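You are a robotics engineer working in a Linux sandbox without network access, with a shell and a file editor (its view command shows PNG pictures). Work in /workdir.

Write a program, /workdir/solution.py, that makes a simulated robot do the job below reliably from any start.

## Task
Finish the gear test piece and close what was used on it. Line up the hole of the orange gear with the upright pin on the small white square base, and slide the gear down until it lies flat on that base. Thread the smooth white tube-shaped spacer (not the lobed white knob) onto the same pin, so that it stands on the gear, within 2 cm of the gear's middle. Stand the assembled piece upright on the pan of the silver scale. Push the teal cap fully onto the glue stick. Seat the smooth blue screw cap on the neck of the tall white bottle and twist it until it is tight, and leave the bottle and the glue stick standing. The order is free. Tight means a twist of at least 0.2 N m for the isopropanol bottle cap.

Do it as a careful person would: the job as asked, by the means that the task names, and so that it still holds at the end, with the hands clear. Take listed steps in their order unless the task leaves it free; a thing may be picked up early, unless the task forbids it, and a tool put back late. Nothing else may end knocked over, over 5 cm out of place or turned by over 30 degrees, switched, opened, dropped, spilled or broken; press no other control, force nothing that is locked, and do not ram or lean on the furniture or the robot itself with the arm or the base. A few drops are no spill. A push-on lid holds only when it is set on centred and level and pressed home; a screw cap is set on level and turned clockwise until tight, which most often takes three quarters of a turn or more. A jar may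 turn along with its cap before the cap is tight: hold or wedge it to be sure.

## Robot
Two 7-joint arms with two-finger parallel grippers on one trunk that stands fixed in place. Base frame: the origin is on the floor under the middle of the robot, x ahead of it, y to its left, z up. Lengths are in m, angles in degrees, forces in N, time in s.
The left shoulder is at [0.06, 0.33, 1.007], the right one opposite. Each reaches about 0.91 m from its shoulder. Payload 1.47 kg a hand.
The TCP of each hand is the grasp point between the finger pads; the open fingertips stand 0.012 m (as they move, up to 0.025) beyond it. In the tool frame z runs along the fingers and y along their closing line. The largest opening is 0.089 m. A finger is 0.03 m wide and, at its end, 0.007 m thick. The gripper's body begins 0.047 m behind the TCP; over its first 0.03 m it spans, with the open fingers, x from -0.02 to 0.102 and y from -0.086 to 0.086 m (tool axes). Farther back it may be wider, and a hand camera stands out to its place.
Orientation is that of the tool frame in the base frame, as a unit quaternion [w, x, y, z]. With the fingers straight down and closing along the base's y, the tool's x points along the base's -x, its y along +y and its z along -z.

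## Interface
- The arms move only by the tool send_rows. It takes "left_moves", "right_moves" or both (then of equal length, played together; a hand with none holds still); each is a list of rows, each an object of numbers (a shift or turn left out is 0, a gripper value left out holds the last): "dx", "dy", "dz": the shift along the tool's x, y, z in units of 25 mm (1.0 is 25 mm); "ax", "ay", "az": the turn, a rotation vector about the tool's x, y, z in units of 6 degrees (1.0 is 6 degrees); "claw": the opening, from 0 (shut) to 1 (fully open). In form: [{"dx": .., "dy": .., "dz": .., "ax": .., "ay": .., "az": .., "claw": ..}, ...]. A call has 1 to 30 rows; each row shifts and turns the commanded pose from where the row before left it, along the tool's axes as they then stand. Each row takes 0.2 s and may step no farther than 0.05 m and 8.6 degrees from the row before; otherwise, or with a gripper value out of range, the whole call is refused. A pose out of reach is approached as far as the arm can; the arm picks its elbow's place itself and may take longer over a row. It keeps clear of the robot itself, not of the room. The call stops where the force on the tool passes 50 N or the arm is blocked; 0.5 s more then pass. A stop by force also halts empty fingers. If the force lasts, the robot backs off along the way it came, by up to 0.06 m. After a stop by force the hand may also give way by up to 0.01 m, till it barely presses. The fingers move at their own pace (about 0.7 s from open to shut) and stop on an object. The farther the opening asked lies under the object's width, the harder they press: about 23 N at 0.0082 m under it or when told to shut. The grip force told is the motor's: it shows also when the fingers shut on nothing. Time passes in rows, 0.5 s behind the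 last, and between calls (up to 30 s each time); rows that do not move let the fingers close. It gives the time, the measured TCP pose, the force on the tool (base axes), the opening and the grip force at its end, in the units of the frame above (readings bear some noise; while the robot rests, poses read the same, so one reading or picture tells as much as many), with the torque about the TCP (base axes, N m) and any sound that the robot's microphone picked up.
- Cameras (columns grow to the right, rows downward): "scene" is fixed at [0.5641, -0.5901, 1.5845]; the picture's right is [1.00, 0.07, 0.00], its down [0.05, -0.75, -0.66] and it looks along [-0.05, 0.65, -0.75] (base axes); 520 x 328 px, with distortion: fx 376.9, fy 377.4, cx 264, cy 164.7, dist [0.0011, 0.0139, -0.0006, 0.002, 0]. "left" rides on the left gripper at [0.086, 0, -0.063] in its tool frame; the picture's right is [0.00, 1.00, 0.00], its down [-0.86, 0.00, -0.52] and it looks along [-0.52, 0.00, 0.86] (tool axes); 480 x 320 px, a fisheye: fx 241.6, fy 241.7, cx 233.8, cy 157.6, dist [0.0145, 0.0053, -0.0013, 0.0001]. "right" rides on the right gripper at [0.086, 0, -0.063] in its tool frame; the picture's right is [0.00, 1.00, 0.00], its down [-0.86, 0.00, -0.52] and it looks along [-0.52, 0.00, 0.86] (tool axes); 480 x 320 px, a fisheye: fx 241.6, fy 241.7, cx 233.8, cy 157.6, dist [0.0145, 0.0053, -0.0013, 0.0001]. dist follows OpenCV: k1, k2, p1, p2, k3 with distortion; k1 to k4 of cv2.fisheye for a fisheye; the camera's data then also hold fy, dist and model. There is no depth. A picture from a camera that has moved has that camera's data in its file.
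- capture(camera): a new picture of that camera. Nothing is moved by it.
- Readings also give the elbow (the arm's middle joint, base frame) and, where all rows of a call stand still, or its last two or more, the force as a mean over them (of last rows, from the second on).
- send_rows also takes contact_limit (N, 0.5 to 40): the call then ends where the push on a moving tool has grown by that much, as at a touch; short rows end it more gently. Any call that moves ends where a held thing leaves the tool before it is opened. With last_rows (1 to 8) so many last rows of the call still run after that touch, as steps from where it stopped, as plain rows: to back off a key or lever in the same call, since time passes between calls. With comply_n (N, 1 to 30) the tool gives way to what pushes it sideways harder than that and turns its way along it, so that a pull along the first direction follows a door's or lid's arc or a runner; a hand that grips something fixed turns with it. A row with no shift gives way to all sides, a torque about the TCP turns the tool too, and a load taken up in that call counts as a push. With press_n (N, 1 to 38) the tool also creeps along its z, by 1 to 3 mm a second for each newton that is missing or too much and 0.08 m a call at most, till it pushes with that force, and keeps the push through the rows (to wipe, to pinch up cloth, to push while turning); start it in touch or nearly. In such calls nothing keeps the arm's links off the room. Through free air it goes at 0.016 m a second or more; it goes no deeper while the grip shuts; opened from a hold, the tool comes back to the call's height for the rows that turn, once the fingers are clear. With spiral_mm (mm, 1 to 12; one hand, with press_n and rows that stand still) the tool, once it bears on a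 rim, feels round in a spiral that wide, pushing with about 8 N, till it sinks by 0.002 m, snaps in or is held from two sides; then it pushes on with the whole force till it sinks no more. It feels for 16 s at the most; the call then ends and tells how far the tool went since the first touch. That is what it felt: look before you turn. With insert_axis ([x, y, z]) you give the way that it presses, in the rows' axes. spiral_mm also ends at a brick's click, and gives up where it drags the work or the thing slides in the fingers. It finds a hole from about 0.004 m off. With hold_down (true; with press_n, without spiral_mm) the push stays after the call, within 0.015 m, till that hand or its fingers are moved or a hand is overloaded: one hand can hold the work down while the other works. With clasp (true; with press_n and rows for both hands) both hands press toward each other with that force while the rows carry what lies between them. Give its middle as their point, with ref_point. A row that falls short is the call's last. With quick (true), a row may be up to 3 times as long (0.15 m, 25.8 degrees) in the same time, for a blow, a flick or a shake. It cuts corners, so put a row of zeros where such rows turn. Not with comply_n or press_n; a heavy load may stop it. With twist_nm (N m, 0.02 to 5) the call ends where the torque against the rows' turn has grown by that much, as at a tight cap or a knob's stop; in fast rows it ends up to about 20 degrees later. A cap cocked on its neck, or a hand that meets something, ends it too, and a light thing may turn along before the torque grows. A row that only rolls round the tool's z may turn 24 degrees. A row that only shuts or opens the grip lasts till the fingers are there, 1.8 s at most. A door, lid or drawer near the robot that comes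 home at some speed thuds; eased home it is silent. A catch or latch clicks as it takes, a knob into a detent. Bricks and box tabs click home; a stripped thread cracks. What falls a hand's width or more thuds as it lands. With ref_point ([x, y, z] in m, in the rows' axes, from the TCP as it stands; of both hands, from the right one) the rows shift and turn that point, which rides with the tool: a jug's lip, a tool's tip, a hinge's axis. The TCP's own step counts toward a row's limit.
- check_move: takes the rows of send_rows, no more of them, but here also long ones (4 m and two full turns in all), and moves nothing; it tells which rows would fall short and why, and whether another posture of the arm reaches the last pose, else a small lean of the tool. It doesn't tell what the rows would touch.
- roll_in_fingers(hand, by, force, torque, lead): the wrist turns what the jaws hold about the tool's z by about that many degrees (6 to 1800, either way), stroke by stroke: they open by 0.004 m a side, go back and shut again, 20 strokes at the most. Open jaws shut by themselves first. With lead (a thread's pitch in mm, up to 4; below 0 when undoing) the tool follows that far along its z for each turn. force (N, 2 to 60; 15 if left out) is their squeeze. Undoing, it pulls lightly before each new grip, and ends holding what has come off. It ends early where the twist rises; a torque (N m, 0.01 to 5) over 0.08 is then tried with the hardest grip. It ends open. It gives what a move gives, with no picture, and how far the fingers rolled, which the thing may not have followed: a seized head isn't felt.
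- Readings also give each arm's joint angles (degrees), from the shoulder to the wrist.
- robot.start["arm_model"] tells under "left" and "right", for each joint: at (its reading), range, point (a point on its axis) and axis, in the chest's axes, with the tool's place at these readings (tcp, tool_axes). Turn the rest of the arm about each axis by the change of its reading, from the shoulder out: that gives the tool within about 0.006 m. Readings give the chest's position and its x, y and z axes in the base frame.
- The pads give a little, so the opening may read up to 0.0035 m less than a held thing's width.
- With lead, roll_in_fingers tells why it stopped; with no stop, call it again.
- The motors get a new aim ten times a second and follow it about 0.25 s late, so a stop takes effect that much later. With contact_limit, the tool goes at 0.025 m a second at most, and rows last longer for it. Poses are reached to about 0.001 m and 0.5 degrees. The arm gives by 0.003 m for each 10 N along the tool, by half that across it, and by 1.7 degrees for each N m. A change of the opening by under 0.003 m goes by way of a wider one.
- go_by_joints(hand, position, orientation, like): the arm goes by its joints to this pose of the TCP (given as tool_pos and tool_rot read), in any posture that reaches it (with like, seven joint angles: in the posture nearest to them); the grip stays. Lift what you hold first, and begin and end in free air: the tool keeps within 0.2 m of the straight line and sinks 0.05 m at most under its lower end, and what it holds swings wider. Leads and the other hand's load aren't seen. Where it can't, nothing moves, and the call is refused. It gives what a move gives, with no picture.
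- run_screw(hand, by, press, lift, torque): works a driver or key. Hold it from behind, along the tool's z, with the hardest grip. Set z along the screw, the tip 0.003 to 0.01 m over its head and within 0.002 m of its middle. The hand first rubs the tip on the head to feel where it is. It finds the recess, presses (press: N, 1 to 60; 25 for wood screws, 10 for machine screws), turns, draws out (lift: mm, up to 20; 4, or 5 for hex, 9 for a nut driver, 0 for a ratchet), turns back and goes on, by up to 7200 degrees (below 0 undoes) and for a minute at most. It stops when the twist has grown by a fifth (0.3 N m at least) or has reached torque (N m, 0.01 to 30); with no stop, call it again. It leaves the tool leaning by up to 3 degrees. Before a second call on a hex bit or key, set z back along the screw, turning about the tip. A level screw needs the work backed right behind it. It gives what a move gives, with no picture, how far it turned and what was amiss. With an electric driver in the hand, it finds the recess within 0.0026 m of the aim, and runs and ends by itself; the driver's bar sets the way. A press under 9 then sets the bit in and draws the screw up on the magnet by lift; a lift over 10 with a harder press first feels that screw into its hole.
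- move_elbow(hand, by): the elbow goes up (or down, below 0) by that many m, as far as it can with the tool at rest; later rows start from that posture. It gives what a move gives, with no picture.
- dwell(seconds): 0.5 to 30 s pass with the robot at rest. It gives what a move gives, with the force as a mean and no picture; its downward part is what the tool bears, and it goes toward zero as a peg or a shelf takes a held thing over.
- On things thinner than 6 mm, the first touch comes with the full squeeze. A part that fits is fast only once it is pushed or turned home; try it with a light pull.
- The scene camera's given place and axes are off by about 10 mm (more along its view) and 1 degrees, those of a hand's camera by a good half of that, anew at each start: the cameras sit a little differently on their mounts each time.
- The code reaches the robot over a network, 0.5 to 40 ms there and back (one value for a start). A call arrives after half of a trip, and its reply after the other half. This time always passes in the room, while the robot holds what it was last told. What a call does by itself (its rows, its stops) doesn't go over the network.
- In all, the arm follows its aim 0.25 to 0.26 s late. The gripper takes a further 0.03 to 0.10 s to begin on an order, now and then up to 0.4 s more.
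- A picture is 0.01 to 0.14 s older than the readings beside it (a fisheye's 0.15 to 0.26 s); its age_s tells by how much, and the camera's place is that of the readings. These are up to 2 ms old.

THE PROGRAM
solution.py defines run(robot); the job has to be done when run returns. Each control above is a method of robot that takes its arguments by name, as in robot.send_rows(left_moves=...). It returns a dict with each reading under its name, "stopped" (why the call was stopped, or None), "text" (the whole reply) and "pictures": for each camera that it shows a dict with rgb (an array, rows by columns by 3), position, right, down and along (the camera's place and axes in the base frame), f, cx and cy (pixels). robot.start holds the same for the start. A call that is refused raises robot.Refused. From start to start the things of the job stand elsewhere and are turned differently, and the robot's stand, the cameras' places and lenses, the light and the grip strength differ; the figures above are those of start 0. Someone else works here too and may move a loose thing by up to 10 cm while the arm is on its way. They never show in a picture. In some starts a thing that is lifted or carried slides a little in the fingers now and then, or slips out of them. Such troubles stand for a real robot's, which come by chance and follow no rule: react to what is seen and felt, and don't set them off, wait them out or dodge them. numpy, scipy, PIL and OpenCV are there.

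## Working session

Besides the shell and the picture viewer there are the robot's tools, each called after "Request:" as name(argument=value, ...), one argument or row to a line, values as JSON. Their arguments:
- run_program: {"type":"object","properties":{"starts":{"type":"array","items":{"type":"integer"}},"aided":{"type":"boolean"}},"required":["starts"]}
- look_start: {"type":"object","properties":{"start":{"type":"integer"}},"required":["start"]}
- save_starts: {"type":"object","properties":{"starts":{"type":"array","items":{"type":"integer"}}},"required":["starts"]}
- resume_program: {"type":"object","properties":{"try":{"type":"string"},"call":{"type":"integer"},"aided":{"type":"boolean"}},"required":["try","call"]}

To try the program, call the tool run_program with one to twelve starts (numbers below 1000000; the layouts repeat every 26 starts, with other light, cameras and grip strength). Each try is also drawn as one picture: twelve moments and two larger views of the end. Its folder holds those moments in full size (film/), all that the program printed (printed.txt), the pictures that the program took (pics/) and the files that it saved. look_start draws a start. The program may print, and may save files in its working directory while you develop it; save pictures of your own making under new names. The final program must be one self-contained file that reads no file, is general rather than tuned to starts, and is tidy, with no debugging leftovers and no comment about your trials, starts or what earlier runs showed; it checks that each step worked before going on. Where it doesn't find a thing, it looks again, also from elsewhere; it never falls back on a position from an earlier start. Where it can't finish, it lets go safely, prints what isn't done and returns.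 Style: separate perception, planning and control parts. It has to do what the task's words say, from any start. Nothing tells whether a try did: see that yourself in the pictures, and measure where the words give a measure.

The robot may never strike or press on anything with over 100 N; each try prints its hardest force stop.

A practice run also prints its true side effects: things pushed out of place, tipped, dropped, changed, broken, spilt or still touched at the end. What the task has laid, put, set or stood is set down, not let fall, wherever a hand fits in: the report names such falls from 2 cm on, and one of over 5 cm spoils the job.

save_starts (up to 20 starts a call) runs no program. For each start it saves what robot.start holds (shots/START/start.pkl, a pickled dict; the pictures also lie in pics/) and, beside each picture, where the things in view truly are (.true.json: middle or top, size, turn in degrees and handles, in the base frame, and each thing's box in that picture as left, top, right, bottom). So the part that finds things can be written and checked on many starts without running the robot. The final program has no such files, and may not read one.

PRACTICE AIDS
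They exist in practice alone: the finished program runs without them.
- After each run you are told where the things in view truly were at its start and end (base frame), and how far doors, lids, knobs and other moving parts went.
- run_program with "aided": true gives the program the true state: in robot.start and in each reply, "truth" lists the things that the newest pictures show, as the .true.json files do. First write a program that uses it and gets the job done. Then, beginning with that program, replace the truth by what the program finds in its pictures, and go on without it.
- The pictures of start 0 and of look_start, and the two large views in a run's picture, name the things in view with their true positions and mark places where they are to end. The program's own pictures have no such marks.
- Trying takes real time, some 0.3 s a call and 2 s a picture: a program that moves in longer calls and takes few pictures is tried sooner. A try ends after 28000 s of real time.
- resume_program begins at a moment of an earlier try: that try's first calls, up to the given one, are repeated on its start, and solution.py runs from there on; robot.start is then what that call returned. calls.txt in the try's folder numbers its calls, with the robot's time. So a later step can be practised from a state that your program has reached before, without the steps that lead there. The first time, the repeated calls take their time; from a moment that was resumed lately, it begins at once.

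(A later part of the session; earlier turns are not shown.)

```bash
cd /workdir && sed -n 1,420p src/p4_job.py
```

```text
# --------------------------------------------------------------------------------------
# Skills: looking for things, going to them, picking them up and putting them down
# --------------------------------------------------------------------------------------

FREE_STEP, CARRY_STEP = 0.035, 0.018

# A move that is to end at a touch aims this far beyond it.
OVERSHOOT = 0.01

# The fingers are asked to stop wider than the gear, so that a base that slips from them
# does not leave them closed on the parts above it.
BASE_GRIP = 0.0555


class Skills:
    def __init__(self, robot):
        self.start = robot.start
        self.arms = Arms(robot)
        self.cameras = Cameras()
        self.scene = self.planner = None
        self.loads = dict.fromkeys(HANDS)
        self.doubtful = set(SHAPES)

    # ---- looking ----

    def view(self, hand):
        return self.cameras.view(hand, self.arms.picture(hand), self.arms.opening(hand))

    def tour(self, ahead):
        views = []
        for poses in zip(*(survey_poses(hand, ahead) for hand in HANDS)):
            self.arms.move({hand: [pose] for hand, pose in zip(HANDS, poses)})
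            views += [self.view(hand) for hand in HANDS]
        return views

    def survey(self):
        """Calibrate the cameras and find all things, with a second round for any not found."""
        views = [self.cameras.view(hand, self.start["pictures"][hand], FULL_OPENING)
                 for hand in HANDS]
        views += self.tour(0.0)
        scene = Scene(self.cameras.calibrate(views))
        names = sorted(SHAPES, key=lambda name: name != "scale")
        missing = [name for name in names if not scene.recognise(name, views)]
        if missing:
            views += self.tour(-0.06)
            missing = [name for name in missing if not scene.recognise(name, views)]
        scene.bench = Bench(scene, views)
        self.scene, self.planner, self.doubtful = scene, Planner(scene), set(missing)

    def observe(self, hand, name):
        """Measure the thing from where the hand is; returns the view, or None if it has gone."""
        view, load = self.view(hand), self.loads[hand]
        covers = [solid(load.name, load.place_at(self.arms.pose(hand)).foot)] if load else []
        place, quality = self.scene.locate(name, view, covers)
        if quality < GOOD_FIT:
            return None
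        self.scene.move(name, place)
        return view

    def expect(self, hand, name, tolerance=0.004):
        """See that the thing stands where it is thought to."""
        place, quality = self.scene.locate(name, self.view(hand))
        astray = level_distance(place.foot, self.scene.places[name].foot)
        if quality < FAIR_FIT or astray > tolerance:
            self.doubtful.add(name)
            raise Trouble(f"the {name} is not where it should be")

    def search(self, name):
        """Look for the thing from three sides of its last place, and then all over the bench."""
        self.doubtful.add(name)
        if not (name in self.scene.places and self.search_nearby(name)):
            self.unload()
            for hand in HANDS:
                self.park(hand)
            views = self.tour(0.02)
            if not self.scene.recognise(name, views):
                self.search_askew(name, views)
                raise Trouble(f"the {name} is nowhere to be seen")
        self.doubtful -= set(self.scene.pile(name))

    def search_nearby(self, name):
        foot, views = self.scene.confirmed.get(name, self.scene.places[name].foot), []
        hand = max(nearest_first(foot), key=lambda hand: bool(self.loads[hand]))
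        self.park(other_hand(hand))
        height = max(self.scene.height + 0.18, self.scene.top(name) + 0.09)
        for pose in search_poses(hand, np.array([*foot[:2], height])):
            self.travel(hand, self.planner.lifted_clear(pose, self.loads[hand]))
            views.append(self.view(hand))
            if len(views) > 1 and self.scene.recognise(name, views, foot):
                return True
        self.search_askew(name, views, foot)
        return False

    def search_askew(self, name, views, near=None):
        """If the views show that the top of the thing's pile is askew, begin to put that right."""
        part = self.scene.pile(name)[-1]
        pinned = part in PINNED_ATTITUDES and self.scene.seated(part)
        attitudes = (PINNED_ATTITUDES if pinned else LOOSE_ATTITUDES).get(part, ())
        askew = self.scene.find_askew(part, views, near, attitudes)
        if askew and pinned:
            self.draw_from_scale(askew.middle)
        elif askew:
            self.stand_up(askew)

    # ---- moving ----

    def nearest_hands(self, name):
        foot = self.scene.places[name].foot
        return sorted(HANDS, key=lambda hand: level_distance(self.arms.pose(hand).point, foot))

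    def holding(self, hand):
        return self.arms.holds(hand, self.loads[hand].width)

    def go(self, hand, route):
        """Follow the waypoints, more slowly with a load, and see that the load is still held."""
        load = self.loads[hand]
        self.arms.move({hand: route}, CARRY_STEP if load else FREE_STEP)
        if load and not self.holding(hand):
            raise Trouble(f"the {load.name} slipped from the fingers")

    def travel(self, hand, goal):
        load = self.loads[hand]
        level = goal.point[2] if load else self.scene.height + 0.135
        self.go(hand, self.planner.route(hand, self.arms.pose(hand), goal, self.arms.opening(hand),
                                         load, level))

    def park(self, hand):
        if np.linalg.norm(self.arms.pose(hand).point - parking_pose(hand).point) > 0.02:
            self.travel(hand, parking_pose(hand))

    def rise(self, hand, height):
        pose = self.arms.pose(hand)
        if pose.point[2] < height:
            self.arms.play({hand: self.arms.rows(hand, [pose.at_height(height)], CARRY_STEP)})

    def untangle(self):
        """Take an arm that is in an awkward posture high over the bench and out of it."""
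        for hand in filter(self.arms.is_tangled, HANDS):
            self.rise(hand, parking_pose(hand).point[2])
            self.arms.swing_to(hand, parking_pose(hand))

    def approach(self, hand, name, plan, tolerance=0.006):
        """Go and look at the thing until it is where the plan expects; returns pose and view."""
        for _ in range(4):
            poses, expected = plan(), self.scene.places[name].foot
            if not poses:
                raise Trouble(f"the {hand} hand cannot get at the {name}")
            self.travel(hand, poses[1])
            view = self.observe(hand, name)
            if view is None:
                self.scene.refuted[name].append(expected)
                self.search(name)
            elif level_distance(self.scene.places[name].foot, expected) < tolerance:
                return poses[0], view
        raise Trouble(f"the {name} is not where it was seen")

    def confirm(self, hand, name):
        """Step back and see that the thing stands where it was put, by the top of its pile."""
        uppermost = self.scene.pile(name)[-1]
        below = fingertip_length(self.arms.opening(hand))
        look = look_pose(self.arms.pose(hand), self.scene.top(uppermost), below)
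        self.arms.play({hand: self.arms.rows(hand, [look])})
        self.expect(hand, uppermost, 0.008)

    # ---- picking up and putting down ----

    def descend(self, hand, pose, slack, beyond=0.0):
        """Feel down to the pose or so far beyond it; returns whether the hand touched there."""
        touched = self.arms.feel_towards(hand, pose.shifted(-UP * beyond))
        if touched and self.arms.height_over(hand, pose) > slack:
            self.planner.balked.append(pose)
            self.rise(hand, self.arms.pose(hand).point[2] + 0.02)
            raise Trouble(f"the {hand} hand met something on its way down")
        return touched

    def shut_on(self, hand, name, width):
        self.arms.set_opening(hand, BASE_GRIP if name == "axle" else 0.0)
        if not self.arms.holds(hand, width):
            self.arms.set_opening(hand, wide_opening(name))
            self.rise(hand, self.arms.pose(hand).point[2] + 0.05)
            raise Trouble(f"the fingers missed the {name}")

    def pick(self, hand, name, tilt=0.0, wanted_spin=180.0):
        self.park(other_hand(hand))
        self.arms.set_opening(hand, wide_opening(name))
        plan = partial(self.planner.grasp, hand, name, tilt, wanted_spin)
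        grasp, view = self.approach(hand, name, plan)
        if self.scene.is_upside_down(name, view):
            self.stand_up(Askew(name, self.scene.middle(name), 0.0, UPSIDE_DOWN))
        self.grip(hand, name, grasp)
        if name in SEATS:
            self.loads[hand] = measure_load(self.loads[hand], self.view(hand))

    def grip(self, hand, name, planned):
        """From the look pose, go down on the thing and shut the fingers on it."""
        arms, scene = self.arms, self.scene
        place, yaw = scene.places[name], planned.yaw
        if name == "axle":
            yaw += (place.yaw - yaw + 45) % 90 - 45
        grasp = grasp_pose(name, place.foot, yaw, planned.tilt).at_height(planned.point[2])
        hover = grasp.at_height(max(map(scene.top, scene.pile(name))) + 0.03)
        self.go(hand, [grasp.at_height(arms.pose(hand).point[2]), hover])
        self.expect(hand, name)
        if name == "axle":
            grasp = self.feel_for_ground(hand, grasp)
        else:
            self.descend(hand, grasp, 0.003)
        arms.settle(hand, grasp)
        self.shut_on(hand, name, SHAPES[name].grip_width)
        load = Load.taken(name, place, arms.pose(hand))
        self.loads[hand] = replace(load, foot=load.foot * [1, 0, 1])
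        scene.carried = set(scene.pile(name))

    def feel_for_ground(self, hand, grasp):
        """The grasp at which the shut fingertips just clear the ground beside the thin base."""
        swing = fingertip_length(BASE_SIDE) - fingertip_length(self.arms.opening(hand))
        touch = grasp.shifted(swing * grasp.axes[:, 2])
        self.go(hand, [grasp.shifted(UP * 0.012)])
        if not self.descend(hand, touch, 0.003, OVERSHOOT):
            raise Trouble("the fingers did not find the ground beside the axle")
        return grasp.shifted(UP * (self.arms.height_over(hand, touch) + 0.0005))

    def release(self, hand, foot):
        """Open the fingers, note where the load now stands and lift the hand clear of it."""
        load, pose = self.loads[hand], self.arms.pose(hand)
        self.arms.set_opening(hand, wide_opening(load.name))
        self.loads[hand], self.scene.carried = None, set()
        self.scene.move(load.name, Place(foot, load.place_at(pose).yaw))
        self.rise(hand, max(map(self.scene.top, self.scene.pile(load.name))) + 0.035)

    def ground_under_load(self, hand):
        return self.scene.ground(self.loads[hand].place_at(self.arms.pose(hand)).foot)

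    def set_down(self, hand, pose):
        """Lower the load until the ground bears it, let go, and see that it stands."""
        name = self.loads[hand].name
        self.go(hand, [pose.at_height(self.arms.pose(hand).point[2]), pose.shifted(UP * 0.012)])
        if not self.descend(hand, pose, 0.008, OVERSHOOT):
            raise Trouble(f"the {name} did not come down on the ground")
        self.release(hand, self.ground_under_load(hand))
        self.confirm(hand, name)

    def put_aside(self, hand, hands, above=CARRY_ABOVE):
        """Put the load down on the nearest roomy spot that these hands reach."""
        near = self.ground_under_load(hand)
        pose = self.planner.resting_pose(hand, self.loads[hand], near, hands)
        self.travel(hand, pose.shifted(UP * above))
        self.set_down(hand, pose)

    def unload(self):
        for hand in HANDS:
            if self.loads[hand]:
                self.put_aside(hand, [hand])

    def pinch(self, hand, name, grasp, width):
        """Take a part that does not stand as usual, by feel."""
        self.park(other_hand(hand))
        self.arms.set_opening(hand, wide_opening(name))
        self.travel(hand, grasp.shifted(UP * 0.05))
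        self.descend(hand, grasp, 0.005)
        self.arms.settle(hand, grasp.at_height(self.arms.pose(hand).point[2]))
        self.shut_on(hand, name, width)

    def stand_up(self, askew):
        """Turn a part that is askew by up to a quarter turn towards upright, on a free spot."""
        name = askew.name
        self.doubtful.add(name)
        self.scene.places[name] = Place(askew.middle - UP * SHAPES[name].height / 2)
        self.scene.confirmed[name] = self.scene.ground(askew.middle)
        self.unload()
        plan = self.planner.righting(askew)
        if not plan:
            self.make_room(name)
            raise Trouble(f"room had to be made at the {name}")
        hand, grasp, load = plan
        self.pinch(hand, name, grasp, load.width)
        self.loads[hand], self.scene.carried = load, {name}
        self.put_aside(hand, HANDS, 0.04)
        raise Trouble(f"the {name} had to be stood up")

    def draw_from_scale(self, middle):
        """Free a piece that leans on the scale or stands too near it, by its spacer's middle."""
        self.doubtful.add("axle")
        self.scene.move("axle", Place(self.scene.ground(middle)))
        self.unload()
        plan = self.planner.drag(middle)
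        if not plan:
            raise Trouble("no hand can get at the spacer")
        hand, grasp, end = plan
        self.pinch(hand, "spacer", grasp, SHAPES["spacer"].grip_width)
        self.arms.feel_towards(hand, end)
        self.arms.set_opening(hand, wide_opening("spacer"))
        self.rise(hand, grasp.point[2] + 0.05)
        raise Trouble("the piece had to be drawn away from the scale")

    def make_room(self, name, stuck=()):
        other = self.planner.hindrance(name, stuck)
        if not other:
            raise Trouble(f"no hand can get at the {name}")
        self.relocate(other, (*stuck, name))

    def relocate(self, name, stuck=()):
        """Move the thing to where both hands reach it, or else something that is in its way."""
        self.unload()
        places = self.scene.places
        choice = self.planner.one_handed(name, lambda hand, load: True, TILTS)
        if choice:
            self.pick(choice[0], name, choice[1])
            self.put_aside(choice[0], HANDS)
        elif (name == "axle" and self.scene.seated("spacer") and "scale" in places
              and 0.0 < self.scene.beside("scale", places["axle"].foot) < DRAG_GAP - 0.02):
            self.draw_from_scale(self.scene.middle("spacer"))
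        else:
            self.make_room(name, stuck)

    def fetch(self, name, deliver, tilts=(0.0,)):
        """Get the thing into a hand that can deliver it, moving it nearer first if need be."""
        for hand, load in self.loads.items():
            if load and load.name == name and name not in self.doubtful and deliver(hand, load):
                return hand
        self.unload()
        for _ in range(3):
            choice = self.planner.one_handed(name, deliver, tilts)
            if choice:
                self.pick(choice[0], name, choice[1])
                return choice[0]
            self.relocate(name)
        raise Trouble(f"no hand can deliver the {name}")

    def note_lost_loads(self):
        for hand, load in self.loads.items():
            if load and not self.holding(hand):
                self.doubtful.add(load.name)
                self.release(hand, self.ground_under_load(hand))


# --------------------------------------------------------------------------------------
# The job: every step is looked at beforehand, checked afterwards and tried again if need be
# --------------------------------------------------------------------------------------

ATTEMPTS = 12

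# A part that sticks is tried again along a spiral, which reaches this far from the aim.
PECKS = [share * heading(137.5 * count) for count, share in enumerate(np.linspace(0.0, 1.0, 15))]
PECK_REACH = {"gear": 0.004, "spacer": 0.004, "glue cap": 0.0022, "bottle cap": 0.0028}
SLIDE_PUSH, GLUE_CAP_PUSH = 5.0, 11.0
TIGHT_TWIST = 0.3
THREAD_START, FULL_SPIN = 100.0, 300.0


class Job(Skills):
    def __init__(self, robot):
        super().__init__(robot)
        self.holder = None

    # ---- putting a part on its carrier ----

    def bring_over_carrier(self, part, usable=lambda hand: True):
        """Fetch the part and line it up; returns the hand and the pose at which it will be home."""
        def deliver(hand, load):
            return self.planner.seating(hand, load) and usable(hand)

        carrier, nominal = SEATS[part][0], Load.taken(part, Place(UP), grasp_pose(part, UP, 0.0))
        if not any(deliver(hand, nominal) for hand in HANDS):
            self.relocate(carrier)
        hand = self.fetch(part, deliver)
        pose, view = self.approach(hand, carrier,
                                   lambda: self.planner.seating(hand, self.loads[hand]))
        self.loads[hand] = measure_load(self.loads[hand], view)
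        home = self.loads[hand].pose_for(self.scene.seat(part), pose.yaw)
        self.go(hand, [home.at_height(self.arms.pose(hand).point[2]), self.over_rim(part, home)])
        self.loads[hand] = measure_load(self.loads[hand], self.view(hand))
        return hand, self.loads[hand].pose_for(self.scene.seat(part), pose.yaw)

    @staticmethod
    def over_rim(part, home):
        carrier, height = SEATS[part]
        return home.shifted(UP * (SHAPES[carrier].height - height + 0.005))

    def lower_home(self, hand, home, slack):
        """Feel the load down its carrier, trying again close by wherever it sticks."""
        arms, part = self.arms, self.loads[hand].name
        for peck in PECKS:
            aim = home.shifted(PECK_REACH[part] * peck)
            arms.settle(hand, self.over_rim(part, aim))
            if not arms.feel_towards(hand, aim.shifted(-UP * OVERSHOOT)):
                self.doubtful.add(SEATS[part][0])
                raise Trouble(f"there is nothing under the {part}")
            inside = arms.height_over(hand, self.over_rim(part, home)) < -0.009
            if inside and arms.height_over(hand, home) > slack:
                arms.press(hand, SLIDE_PUSH)
            if not self.holding(hand):
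                raise Trouble(f"the {part} slipped from the fingers")
            if arms.height_over(hand, home) <= slack:
                return
            self.go(hand, [arms.pose(hand).at_height(self.over_rim(part, home).point[2])])
        self.unload()
        raise Trouble(f"the {part} does not go onto the {SEATS[part][0]}")

    def leave_seated(self, hand):
        part = self.loads[hand].name
        self.release(hand, self.scene.seat(part))
        self.confirm(hand, part)

    # ---- the test piece ----

    def finish_piece(self):
        scene = self.scene
        for part in ("gear", "spacer"):
            if not scene.seated(part):
                hand, home = self.bring_over_carrier(part)
                self.lower_home(hand, home, 0.0035)
                self.leave_seated(hand)
        if scene.carried or level_distance(scene.places["axle"].foot, scene.pan()) > 0.035:
            hand = self.fetch("axle", self.planner.weighing, TILTS)
            pose, _ = self.approach(hand, "scale",
                                    lambda: self.planner.weighing(hand, self.loads[hand]), 0.015)
            self.set_down(hand, pose)
        for part in ("gear", "spacer"):
            if not scene.seated(part):
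```

```bash
cd /workdir && sed -n 420,900p src/p4_job.py
```

```text
            if not scene.seated(part):
                raise Trouble(f"the {part} has come off the pin")

    # ---- the glue stick ----

    def take_seated(self, part, hands, wanted_spin=180.0):
        for hand in hands:
            if self.planner.grasp(hand, part, 0.0, wanted_spin):
                self.pick(hand, part, 0.0, wanted_spin)
                return hand
        raise Trouble(f"no hand can get at the {part}")

    def cap_glue_stick(self):
        arms = self.arms
        if self.scene.seated("glue cap"):
            hand = self.take_seated("glue cap", self.nearest_hands("glue stick"))
            home = arms.pose(hand)
        else:
            hand, home = self.bring_over_carrier("glue cap")
            self.lower_home(hand, home, 0.005)
        arms.press(hand, SLIDE_PUSH)
        snapped = arms.press(hand, GLUE_CAP_PUSH) or arms.press(hand, 1.6 * GLUE_CAP_PUSH)
        if not snapped and arms.height_over(hand, home) > 0.002:
            raise Trouble("the glue cap did not go home")
        self.leave_seated(hand)

    # ---- the bottle ----

    def hold_bottle(self, hand):
        """Take the bottle's body from the side, while the other hand's camera watches its cap."""
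        arms = self.arms
        arms.set_opening(hand, FULL_OPENING)
        for hold, run_in in self.planner.holds(hand):
            above = run_in.shifted(-0.03 * heading(hold.yaw)).at_height(hold.point[2] + 0.08)
            route = [above.at_height(above.point[2] + 0.05), above, run_in]
            if arms.can_follow(hand, route + [hold]):
                break
        else:
            raise Trouble("no hand can hold the bottle")
        self.holder = (hand, route[::-1])
        arms.move({hand: route})
        self.expect(other_hand(hand), "bottle cap")
        touched = arms.feel_towards(hand, hold)
        if touched and level_distance(arms.pose(hand).point, hold.point) > 0.004:
            raise Trouble("the fingers met the bottle")
        arms.set_opening(hand, 0.0)
        if not arms.holds(hand, 2 * SHAPES["bottle"].radius):
            raise Trouble("the fingers missed the bottle")

    def free_bottle(self):
        if self.holder:
            (hand, route), self.holder = self.holder, None
            self.arms.set_opening(hand, FULL_OPENING)
            self.arms.move({hand: route + [parking_pose(hand)]}, 0.025)

    def turn_cap(self, hand, angle):
        """Turn clockwise about the bottle's axis, pressing lightly; returns whether it got hard."""
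        start, axis = self.arms.pose(hand), self.scene.places["bottle"].foot
        angle = min(angle, spin(hand, start) - SPIN_RANGE[0])
        route = [Pose(axis + yaw_turn(-turn) @ (start.point - axis), start.yaw - turn)
                 for turn in np.arange(7.0, angle, 7.0)]
        return bool(route and self.arms.play({hand: self.arms.rows(hand, route)},
                                             press_n=SLIDE_PUSH, twist_nm=TIGHT_TWIST))

    def bears_twist(self, hand):
        """Wind on a little at a time; returns whether the cap holds well over the twist asked."""
        for _ in range(8):
            self.arms.wind(hand, 0.5)
            if self.arms.twist(hand) > TIGHT_TWIST:
                return True
        return False

    def cap_bottle(self):
        def usable(hand):
            return self.planner.holds(other_hand(hand))

        def plan(hand):
            return self.planner.grasp(hand, "bottle cap", 0.0, FULL_SPIN)

        if not self.scene.seated("bottle cap"):
            hand, home = self.bring_over_carrier("bottle cap", usable)
            self.lower_home(hand, home, 0.005)
            self.turn_cap(hand, THREAD_START)
            self.leave_seated(hand)
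        hands = [hand for hand in self.nearest_hands("bottle") if plan(hand) and usable(hand)]
        if not hands:
            self.relocate("bottle")
            raise Trouble("the bottle had to be moved to be held")
        hand = hands[0]
        self.park(other_hand(hand))
        self.arms.set_opening(hand, wide_opening("bottle cap"))
        for _ in range(4):
            if not self.holder:
                self.approach(hand, "bottle cap", lambda: plan(hand))
                self.hold_bottle(other_hand(hand))
            self.grip(hand, "bottle cap", self.approach(hand, "bottle cap", lambda: plan(hand))[0])
            tight = self.turn_cap(hand, 360.0) and self.bears_twist(hand)
            self.release(hand, self.scene.seat("bottle cap"))
            if tight:
                self.free_bottle()
                return self.confirm(hand, "bottle cap")
        raise Trouble("the bottle cap does not get tight")

    # ---- the whole ----

    def recover(self):
        """Let go of what stands by itself, and take note of anything that has been lost."""
        for hand, load in self.loads.items():
            if load and self.scene.seated(load.name):
                self.release(hand, self.scene.seat(load.name))
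        self.free_bottle()
        self.note_lost_loads()
        self.untangle()

    def attempt(self, step, things):
        """Try a step until it works; after repeated trouble all its things are sought anew."""
        for count in range(ATTEMPTS):
            try:
                self.recover()
                if count and count % 3 == 0:
                    self.doubtful |= set(things)
                for name in things:
                    if name in self.doubtful and name not in self.scene.carried:
                        self.search(name)
                step()
                return True
            except Trouble as trouble:
                print(f"Trouble: {trouble}")
        return False

    def withdraw(self):
        """Put down whatever is still held and take both hands out of the way."""
        for action in (self.recover, self.unload, *(partial(self.park, hand) for hand in HANDS)):
            try:
                action()
            except Trouble as trouble:
                print(f"Trouble: {trouble}")

    def run(self):
        steps = (("the test piece, assembled and on the scale", self.finish_piece,
                  ("scale", "axle", "gear", "spacer")),
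                 ("the cap on the glue stick", self.cap_glue_stick, ("glue cap", "glue stick")),
                 ("the cap tight on the bottle", self.cap_bottle, ("bottle cap", "bottle")))
        if not self.attempt(self.survey, ()):
            print("Nothing is done, as the bench could not be surveyed")
            return
        for title, step, things in steps:
            print(f"{'Done' if self.attempt(step, things) else 'Not done'}: {title}")
        self.withdraw()


def run(robot):
    Job(robot).run()
```

```bash
cd /workdir && cat src/p2_plan.py
```

```text
# --------------------------------------------------------------------------------------
# Planning: reach, clearance, grasps, routes and free spots
# --------------------------------------------------------------------------------------

SHOULDERS = {"left": np.array([0.06, 0.33, 1.007]), "right": np.array([0.06, -0.33, 1.007])}
ARM_LENGTH, WRIST_LENGTH, WRIST_OFFSET = 0.649, 0.247, 0.076
SPIN_RANGE, FLAT_SPIN_RANGE = (35.0, 325.0), (75.0, 285.0)
TILTS = (0.0, 12.0, -12.0, 22.0, -22.0, 32.0)
RISES = (0.0, 0.02, 0.04, 0.07, 0.10, 0.14, 0.18, 0.22, 0.26, -0.04, -0.08, -0.14)
DETOURS = (0.0, 0.06, -0.06, 0.12, -0.12, 0.2, -0.2)
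FINGER_PLAY = 0.018
HIGH_GRIP, DRAG_GAP = 0.007, 0.08
LOOK_BACK, LOOK_ABOVE, CARRY_ABOVE = 0.04, 0.035, 0.015
ELBOW_ROOM = dict.fromkeys(SHAPES, 0.07) | {"bottle": 0.15, "glue stick": 0.10, "axle": 0.08}
CLUTTER_HEIGHT = 0.038
SAFE_CLEARANCE, AMPLE_CLEARANCE = 0.006, 0.03
HOLD_HEIGHT, HOLD_TILT, HOLD_SHORT, HOLD_RUN_IN = 0.105, -65.0, 0.008, 0.07

# The tool's tilts at which a tumbled part is taken and put down. Laying it on its side takes a
# quarter turn; on the way to its foot it rocks the rest by itself.
TURNS_TO_SIDE = ((-32.0, 58.0), (58.0, -32.0))
TURNS_TO_FOOT = ((-32.0, 45.0), (45.0, -32.0), (-22.0, 45.0), (32.0, -32.0), (-12.0, 58.0),
                 (0.0, 58.0))


def wide_opening(name):
    return min(SHAPES[name].grip_width + FINGER_PLAY, FULL_OPENING)


def box_points(*spans):
    ticks = [np.linspace(low, high, int(abs(high - low) / 0.02) + 2) for low, high in spans]
    return np.array(list(product(*ticks)))


@lru_cache
def hand_points(opening):
    """Points in the tool frame that fill the hand, its camera and the wrist."""
    jaw, tip, knuckle = opening / 2, fingertip_length(opening), 0.053 + 0.37 * opening
    finger = np.vstack([box_points((-0.016, 0.016), (jaw, jaw + 0.007), (tip - 0.012, tip)),
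                        box_points((-0.016, 0.016), (jaw, jaw + 0.014), (-0.03, tip - 0.012)),
                        box_points((-0.018, 0.018), (jaw, knuckle), (-0.065, -0.038))])
    wrist = [(0.052, 0.165), (0.06, 0.19), *product((0.055, 0.11), (0.21, 0.25, 0.29))]
    rings = [circle(radius, 24) - UP * back for radius, back in wrist]
    return np.vstack([finger, finger * [1, -1, 1], *rings,
                      box_points((-0.022, 0.028), (-0.053, 0.053), (-0.07, -0.047)),
                      box_points((-0.036, 0.036), (-0.05, 0.05), (-0.15, -0.09)),
                      box_points((-0.057, -0.04), (-0.017, 0.017), (-0.12, -0.075)),
                      box_points((0.045, 0.11), (-0.015, 0.015), (-0.11, -0.05))])


def azimuth(hand, point):
    away = point - SHOULDERS[hand]
    return np.degrees(np.arctan2(away[1], away[0]))


def spin(hand, pose):
    """The wrist's turn: 180 with the camera on the side away from the shoulder."""
    return (pose.yaw - azimuth(hand, pose.point)) % 360


def unwound(hand, pose):
    """The same pose with the yaw counted so that no turn crosses the wrist's stop."""
    return replace(pose, yaw=azimuth(hand, pose.point) + spin(hand, pose))


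def spare_reach(hand, pose):
    """How much farther the arm could stretch, or fold, at this pose."""
    along = pose.axes[:, 2]
    inward = SHOULDERS[hand] - (pose.point - WRIST_LENGTH * along)
    stretch = np.linalg.norm(inward - WRIST_OFFSET * unit(inward - (inward @ along) * along))
    return min(ARM_LENGTH - stretch, stretch - 0.13)


def reaches(hand, pose, spare):
    """A nearly flat hand must keep its wrist out and spin less, or the elbow folds or drops."""
    wrist, flat = pose.point - WRIST_LENGTH * pose.axes[:, 2], pose.tilt > max(TILTS)
    if flat and level_distance(wrist, SHOULDERS[hand]) < 0.36:
        return False
    low, high = FLAT_SPIN_RANGE if flat else SPIN_RANGE
    return low <= spin(hand, pose) <= high and spare_reach(hand, pose) > spare


def parking_pose(hand):
    return Pose(SHOULDERS[hand] + [0.25, SIDES[hand] * 0.22, 0.10], 180.0)


def survey_poses(hand, ahead):
    """Views all over the hand's half of the bench, turned and tilted for the calibration."""
    tour = ((0.44, 0.18, 1.07, 40, 0), (0.46, 0.36, 1.03, 90, 0), (0.50, 0.16, 1.03, 120, 10),
            (0.40, 0.20, 1.07, 170, 15), (0.52, 0.15, 1.05, 175, 30), (0.44, 0.38, 1.05, 200, 20),
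            (0.45, 0.22, 1.03, 265, 0))
    return [Pose(np.array([x + ahead, SIDES[hand] * y, z]), SIDES[hand] * yaw, tilt)
            for x, y, z, yaw, tilt in tour]


def grasp_pose(name, foot, yaw, tilt=0.0):
    """The pose at which the shut fingers hold the thing, clear of what it stands on."""
    shape, lean = SHAPES[name], np.sin(np.radians(tilt))
    tip = foot + UP * (shape.grip_above + 0.016 * abs(lean)) - 0.02 * lean * heading(yaw)
    pose = Pose(tip, yaw, tilt)
    return pose.shifted(-fingertip_length(shape.grip_width) * pose.axes[:, 2])


def turning_pose(askew, yaw, tilt, end_tilt):
    """The deepest grasp on a tumbled part: the fingertips just clear the ground at the first
    tilt, and come down on it just ahead of the part at the second."""
    pose = Pose(askew.middle, yaw, tilt)
    ups = np.array([pose.axes[2], replace(pose, tilt=end_tilt).axes[2]])
    gaps = (0.002, 0.002 if end_tilt == tilt else -0.003)
    depths = askew.height_after(np.array([0.0, end_tilt - tilt])) - gaps
    tip = np.linalg.lstsq(ups, 0.016 * np.abs(ups[:, 0]) - depths, rcond=1e-6)[0]
    length = fingertip_length(SHAPES[askew.name].grip_width)
    return pose.shifted(pose.axes @ tip - length * pose.axes[:, 2])


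def righting_grasps(askew):
    """Sets of like grasps on a part that is askew, each with the tilt at which to put it down.

    The last ones do not turn the part, and only get it to a roomier spot.
    """
    ends = askew.yaw + np.array([0.0, 180.0])
    if askew.lean < LYING_LEAN:
        foot = askew.middle - UP * (SHAPES[askew.name].height / 2 - HIGH_GRIP)
        for skew, tilt in product((0, 30, -30, 60, -60, 90), TILTS):
            yield [grasp_pose(askew.name, foot, yaw + skew, tilt) for yaw in ends], tilt
        return
    turns = TURNS_TO_SIDE if askew.lean == UPSIDE_DOWN else TURNS_TO_FOOT
    for tilt, end_tilt in (*turns, *zip(TILTS, TILTS)):
        if askew.lean == UPSIDE_DOWN:
            yaws = np.arange(0.0, 360.0, 20.0)
        elif askew.name == "spacer" or tilt == end_tilt:
            yaws = ends
        else:
            yaws = ends[1:] if end_tilt > tilt else ends[:1]
        yield [turning_pose(askew, yaw, tilt, end_tilt) for yaw in yaws], end_tilt
    for tilt in TILTS:
        yield [turning_pose(askew, yaw, tilt, tilt) for yaw in ends + 90.0], tilt


def look_pose(pose, top, below):
    """A pose over and behind this one that clears a top by what hangs below the TCP."""
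    return pose.at_height(top + LOOK_ABOVE + below).shifted(LOOK_BACK * heading(pose.yaw))


def search_poses(hand, point):
    """Poses that look from three sides at the bench under this point, as near as is in reach."""
    inward = unit((SHOULDERS[hand] - point) * [1, 1, 0])
    for turn in (180.0, 100.0, 260.0):
        yaw = azimuth(hand, point) + turn
        pose = Pose(point - 0.05 * heading(yaw), yaw)
        nearer = (pose.shifted(shift * inward) for shift in np.arange(0.0, 0.5, 0.02))
        yield next((pose for pose in nearer if reaches(hand, pose, 0.02)), parking_pose(hand))


def nearest_first(point):
    return sorted(HANDS, key=lambda hand: level_distance(point, SHOULDERS[hand]))


class Planner:
    """Chooses poses and routes from what is known of the scene."""

    def __init__(self, scene):
        self.scene, self.places = scene, scene.places
        self.balked = []

    def balks(self, pose):
        """How often the hand has met something on its way down to poses like this one."""
        return sum(ramp(abs(pose.axes[:, 1] @ other.axes[:, 1]), 0.5, 1.0)
                   * ramp(pose.axes[:, 2] @ other.axes[:, 2], 0.0, 1.0)
                   for other in self.balked if level_distance(pose.point, other.point) < 0.04)

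    def room(self, points, ignore=()):
        """Each point's distance from the things; nearness to clutter only counts as a drawback."""
        scene = self.scene
        over_clutter = points[..., 2] - scene.height - CLUTTER_HEIGHT
        room = np.maximum(scene.bench.clutter_distance(points), over_clutter).clip(SAFE_CLEARANCE)
        for name in self.places.keys() - scene.carried - set(ignore):
            room = np.minimum(room, scene.distance(name, points))
        return room

    def clearance(self, poses, opening, load=None, ignore=()):
        points = hand_points(round(opening, 3))
        if load:
            points = np.vstack([points, load.points])
        cloud = np.concatenate([pose.point + points @ pose.axes.T for pose in poses])
        return min(self.room(cloud, ignore).min(), AMPLE_CLEARANCE)

    def lifted_clear(self, pose, load):
        """The pose, raised as far as it takes to keep well away from everything."""
        higher = [pose.shifted(UP * rise) for rise in np.arange(0.0, 0.16, 0.02)]
        return max(higher, key=lambda pose: self.clearance([pose], FULL_OPENING, load))

    def best(self, hand, options, name, ignore, wanted_spin=180.0):
        """Of (work pose, look pose) pairs, the one in reach with the most room, or None."""
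        rated, spare = [], 0.004 if self.scene.carried else 0.008
        for work, look in options:
            above = work.at_height(look.point[2])
            if not all(reaches(hand, pose, spare) for pose in (work, above, look)):
                continue
            poses = (work, work.towards(above, 0.5), above, look)
            room = self.clearance(poses, wide_opening(name), ignore=ignore)
            if room >= SAFE_CLEARANCE:
                drawback = 4e-5 * abs(spin(hand, work) - wanted_spin) + 0.06 * self.balks(work)
                rated.append((room - drawback, work, look))
        return max(rated, key=lambda option: option[0])[1:] if rated else None

    def underneath(self, foot):
        return ["scale"] if self.scene.ground(foot)[2] > self.scene.height else []

    def grasp(self, hand, name, tilt=0.0, wanted_spin=180.0):
        """The best (grasp pose, look pose) for picking the thing up, or None."""
        place, pile = self.places[name], self.scene.pile(name)
        yaws = place.yaw + np.arange(0, 360, 90.0 if name == "axle" else 10.0)
        top, below = max(map(self.scene.top, pile)), fingertip_length(wide_opening(name))
        ignore = pile + self.underneath(place.foot)
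        for lift in (0.0, HIGH_GRIP) if name == "spacer" else (0.0,):
            grasps = [grasp_pose(name, place.foot + UP * lift, yaw, tilt) for yaw in yaws]
            options = [(grasp, look_pose(grasp, top, below)) for grasp in grasps]
            if plan := self.best(hand, options, name, ignore, wanted_spin):
                return plan
        return None

    def righting(self, askew):
        """The (hand, grasp, load) for setting a part that is askew nearer upright, or None."""
        ignore = [askew.name, *self.underneath(askew.middle)]
        ways = [(hand, *way) for hand in nearest_first(askew.middle)
                for way in righting_grasps(askew)]
        for hand, grasps, end_tilt in sorted(ways, key=lambda way: min(map(self.balks, way[1]))):
            options = [(grasp, grasp.shifted(UP * 0.05)) for grasp in grasps]
            if plan := self.best(hand, options, askew.name, ignore):
                grasp = plan[0]
                up = replace(grasp, tilt=end_tilt).axes[2]
                middle = (askew.middle - grasp.point) @ grasp.axes
                foot = middle - askew.height_after(end_tilt - grasp.tilt) * up
                return hand, grasp, Load(askew.name, askew.width_in(grasp), foot, end_tilt)
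        return None

    def delivery(self, hand, load, foot, top, ignore=()):
        """The best (pose, look pose) for bringing the load's foot to this point, or None."""
        poses = [load.pose_for(foot, yaw) for yaw in np.arange(0, 360, 10.0)]
        options = [(pose, look_pose(pose, top, load.below)) for pose in poses]
        return self.best(hand, options, load.name,
                         [*ignore, *self.scene.pile(load.name), *self.underneath(foot)])

    def seating(self, hand, load):
        scene, carrier = self.scene, SEATS[load.name][0]
        return self.delivery(hand, load, scene.seat(load.name), scene.top(carrier),
                             ignore=scene.pile(carrier))

    def weighing(self, hand, load):
        """The piece goes in one low move to the pan's middle, or as near as is in reach."""
        for aim in np.linspace(self.scene.pan(), self.scene.ground(self.places["scale"].foot), 3):
            if plan := self.delivery(hand, load, aim, aim[2]):
                return plan[0], plan[0].shifted(UP * CARRY_ABOVE)
        return None

    def drag(self, middle):
        """The (hand, grasp, end) for drawing the piece from the scale by its spacer, or None."""
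        scene, pile = self.scene, self.scene.pile("axle")
        foot = middle - UP * (0.0125 - HIGH_GRIP)
        outward = scene.away_from_scale(foot)
        yaw = np.degrees(np.arctan2(outward[1], outward[0]))
        gap = max(DRAG_GAP - scene.beside("scale", foot), 0.02)
        base = scene.ground(foot) + circle(SHAPES["axle"].radius)
        shifts = [gap / np.cos(np.radians(swing)) * heading(yaw + swing)
                  for swing in (0, 25, -25, 45, -45)]
        rooms = [min(self.room(base + shift, pile + ["scale"]).min(), 0.02) for shift in shifts]
        shift = shifts[np.argmax(rooms - 0.02 * np.array(shifts)[:, 0])]
        for hand, skew, tilt in product(nearest_first(foot), (0, 30, -30), TILTS):
            grasps = [grasp_pose("spacer", foot, yaw + skew + turn, tilt) for turn in (0, 180)]
            options = [(grasp, grasp.shifted(shift + UP * 0.05)) for grasp in grasps]
            if plan := self.best(hand, options, "spacer", pile):
                return hand, plan[0], plan[0].shifted(shift)
        return None

    def one_handed(self, name, deliver, tilts):
        """A (hand, tilt) with which one hand can both pick the thing and deliver it."""
        place = self.places[name]
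        for tilt, hand in product(tilts, nearest_first(place.foot)):
            plan = self.grasp(hand, name, tilt)
            if plan and deliver(hand, Load.taken(name, place, plan[0])):
                return hand, tilt
        return None

    def crowding(self, name, spots):
        """For each other movable pile, by its bottom: how much too near it is to these spots."""
        others = {self.scene.pile(other)[0] for other in self.places}
        return {other: np.maximum(max(ELBOW_ROOM[name], ELBOW_ROOM[other])
                                  - level_distance(spots, self.places[other].foot), 0.0)
                for other in others - {"scale", *self.scene.pile(name)}}

    def hindrance(self, name, stuck):
        """The pile that crowds the thing most and is not stuck itself, or None."""
        crowding = self.crowding(name, self.places[name].foot)
        too_near = [other for other in crowding.keys() - set(stuck) if crowding[other] > 0]
        return max(too_near, key=crowding.get, default=None)

    def holds(self, hand):
        """Side grasps on the bottle's body as (pose, run-in pose), the roomiest first."""
        foot, rated = self.places["bottle"].foot, []
        for swing in (30, 45, 60, 75, 90, -30, -45, -60, -75, -90):
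            yaw = azimuth(hand, foot) + swing
            hold = Pose(foot + UP * HOLD_HEIGHT - HOLD_SHORT * heading(yaw), yaw, HOLD_TILT)
            run_in = hold.shifted(-HOLD_RUN_IN * heading(yaw))
            room = self.clearance((hold, run_in), FULL_OPENING, ignore=self.scene.pile("bottle"))
            behind = hold.point - 0.3 * heading(yaw)
            crowding = max(0.0, 0.4 - level_distance(behind, SHOULDERS[other_hand(hand)]))
            if spare_reach(hand, hold) > 0.004 and room >= SAFE_CLEARANCE:
                rated.append((room - 2e-4 * abs(abs(swing) - 45) - 0.2 * crowding, hold, run_in))
        return [option[1:] for option in sorted(rated, key=lambda option: -option[0])]

    def free_spots(self, name, near, hands):
        """The free spots that these hands reach with ease; roomy ones near a point come first."""
        shape, own = SHAPES[name], self.scene.pile(name)
        spots = self.scene.bench.spots(shape.radius + 0.03)
        spots = spots[self.room(spots, own) > shape.radius + 0.025]
        spots = spots[self.room(spots + UP * 0.07, own + ["scale"]) >= AMPLE_CLEARANCE]
        for pose in self.balked:
            spots = spots[level_distance(spots, pose.point) > 0.05]
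        overs = [Pose(spot + UP * (shape.height + 0.05), 0.0) for spot in spots]
        spots = spots[[all(spare_reach(hand, over) > 0.035 for hand in hands) for over in overs]]
        drawbacks = level_distance(spots, near) + 5 * sum(self.crowding(name, spots).values())
        return spots[np.argsort(drawbacks)]

    def resting_pose(self, hand, load, near, hands):
        """The pose that puts the load on a free spot near a point."""
        spots = self.free_spots(load.name, near, hands)
        while len(spots):
            spot = spots[0]
            if plan := self.delivery(hand, load, spot, spot[2]):
                return plan[0]
            spots = spots[level_distance(spots, spot) > 0.025]
        raise Trouble(f"there is no room to put the {load.name} down")

    def route(self, hand, start, goal, opening, load, level):
        """Waypoints from start to goal: up, across as near the wanted level as is clear, down.

        The piece would topple if it slipped from high up, so it goes round things if it can.
        """
        start, goal = unwound(hand, start), unwound(hand, goal)
        aside = np.cross(UP, unit((goal.point - start.point) * [1, 1, 0]))
        effort = (12 if load and load.name == "axle" else 3, 1)
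        options = sorted(product(RISES, DETOURS), key=lambda pair: np.abs(pair) @ effort)
        best = (-np.inf, [goal])
        for rise, detour in options:
            first = start.at_height(max(level + rise, start.point[2]))
            last = goal.at_height(max(level + rise, goal.point[2]))
            via = first.towards(last, 0.5).shifted(detour * aside)
            if min(spare_reach(hand, pose) for pose in (first, via, last)) < 0.002:
                continue
            if detour and not self.scene.bench.is_under(via.point):
                continue
            count = int(max(np.linalg.norm(first.point - via.point) / 0.015,
                            abs(via.yaw - first.yaw) / 8)) + 2
            poses = [a.towards(b, share) for a, b in ((first, via), (via, last))
                     for share in np.linspace(0, 1, count)]
            room = self.clearance(poses, opening, load)
            if room > best[0]:
                best = (room, [first, via, last, goal])
            if room >= 0.012:
                break
        return best[1]
```

```bash
cd /workdir && cat dev/ends.py && OMP_NUM_THREADS=1 python dev/ends.py 052 && cp /tmp/ends.png /tmp/ends052.png && OMP_NUM_THREADS=1 python dev/ends.py 053 && cp /tmp/ends.png /tmp/ends053.png; ls runs/053_start530006; cat dev/swiv.py; cat dev/elbow.py
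```

```text
import sys,glob; sys.path.insert(0,'/workdir/dev'); from mont import *
ims=[]
for d in sorted(glob.glob(f'/workdir/runs/{sys.argv[1]}_*')):
    im=cv2.imread(sorted(glob.glob(d+'/film/*.png'))[-1])[:,:,::-1]; h,w=im.shape[:2]
    im=cv2.resize(im[int(.28*h):int(.95*h),int(.30*w):int(.85*w)],(400,305),interpolation=cv2.INTER_CUBIC).copy(); cv2.putText(im,d.split('start')[-1],(5,20),0,.6,(255,255,0),2); ims.append(im)
save('/tmp/ends.png',mont(ims,4))
calls.txt
film
film.png
pics
printed.txt
solution.py
from elbow import *
def swivel(st,h,q):
    P=chain(st,h,q); s,e,w=P[0],P[3],P[4]; a=m.unit(w-s); up=m.unit(m.UP-a*a[2]); v=m.unit(e-s-a*((e-s)@a))
    return np.degrees(np.arctan2(np.cross(up,v)@a,up@v))*m.SIDES[h]
if __name__=='__main__':
  rows=[]
  for f in sorted(glob.glob('/workdir/runs/0[2-5]*/log.pkl')):
    run=os.path.dirname(f)
    if int(os.path.basename(run)[:3])<26: continue
    st,L=pickle.load(open(f,'rb')); prev=st
    for i,(n,k,r,s) in enumerate(L):
        if 'left_joint angles' not in r: continue
        for h in m.HANDS:
            if h+'_moves' in k and 'travel' in s and 'stand_up' not in s:
                rows.append((swivel(st,h,prev[h+'_joint angles']),swivel(st,h,r[h+'_joint angles']),r[h+'_joint angles'][0],'park' in s, abs(prev[h+'_tool_pos'][1])>.54 and prev[h+'_tool_pos'][2]>1.1,r[h+'_elbow'][2]))
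        prev=r
  A=np.array(rows,float); print(len(A))
  for name,sel in(('to park',A[:,3]==1),('from park',(A[:,4]==1)&(A[:,3]==0)),('work',(A[:,4]==0)&(A[:,3]==0))):
    B=A[sel]; print(name,len(B),'swivel before',np.percentile(B[:,0],[0,5,50,95,100]).round(),'after',np.percentile(B[:,1],[0,5,50,95,100]).round(),'J1',np.percentile(B[:,2],[0,5,50,95,100]).round(),'elbow',np.percentile(B[:,5],[0,5,50]).round(2))
  B=A[(A[:,4]==1)&(A[:,3]==0)]
  for lo in range(-60,60,10):
    C=B[(B[:,0]>=lo)&(B[:,0]<lo+10)]
    if len(C): print(lo,len(C),np.percentile(C[:,1],[0,50,100]).round(),np.percentile(C[:,2],[0,50,100]).round())
from cache import *
from scipy.spatial.transform import Rotation as R
m=module(); res=[]
def chain(start,hand,q):
    M=start['arm_model'][hand]; P=np.array(M['point'],float); A=np.array(M['axis'],float); P=np.vstack([P,M['tcp']])
    for j in range(7):
        r=R.from_rotvec(A[j]*np.radians(q[j]-M['at'][j])); P[j+1:]=P[j]+r.apply(P[j+1:]-P[j]); 
        if j<6: A[j+1:]=r.apply(A[j+1:])
    return P+start['chest position']
if __name__=='__main__':
  first=True
  for f in sorted(glob.glob('/workdir/runs/0[2-5]*/log.pkl')):
    run=os.path.dirname(f)
    if int(os.path.basename(run)[:3])<26: continue
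    st,L=pickle.load(open(f,'rb')); b=truth(run)['isopropanol bottle']; top=np.array([*b[:2],.93]); best=(9,)
    if first: print(chain(st,'left',st['left_joint angles']).round(3),st['left_elbow']); first=False
    lo=9
    for i,(n,k,r,s) in enumerate(L):
        if n!='send_rows' or any(x in s for x in('cap_bottle',)): continue
        for h in m.HANDS:
            if h+'_moves' not in k: continue
            P=chain(st,h,r[h+'_joint angles']); pts=np.concatenate([np.linspace(P[j],P[j+1],12) for j in (2,3,4)])
            d=np.linalg.norm(pts-top,axis=1).min(); lo=min(lo,r[h+'_elbow'][2])
            if d<best[0]: best=(round(d,3),i+1,h,r[h+'_elbow'][2],'/'.join(s[3:6]))
    res.append((best,lo,os.path.basename(run)))
  res.sort(); print(len(res)); 
  for r in res[:8]: print(r)
  print(np.percentile([r[1] for r in res],[0,2,10,25,50]))
```

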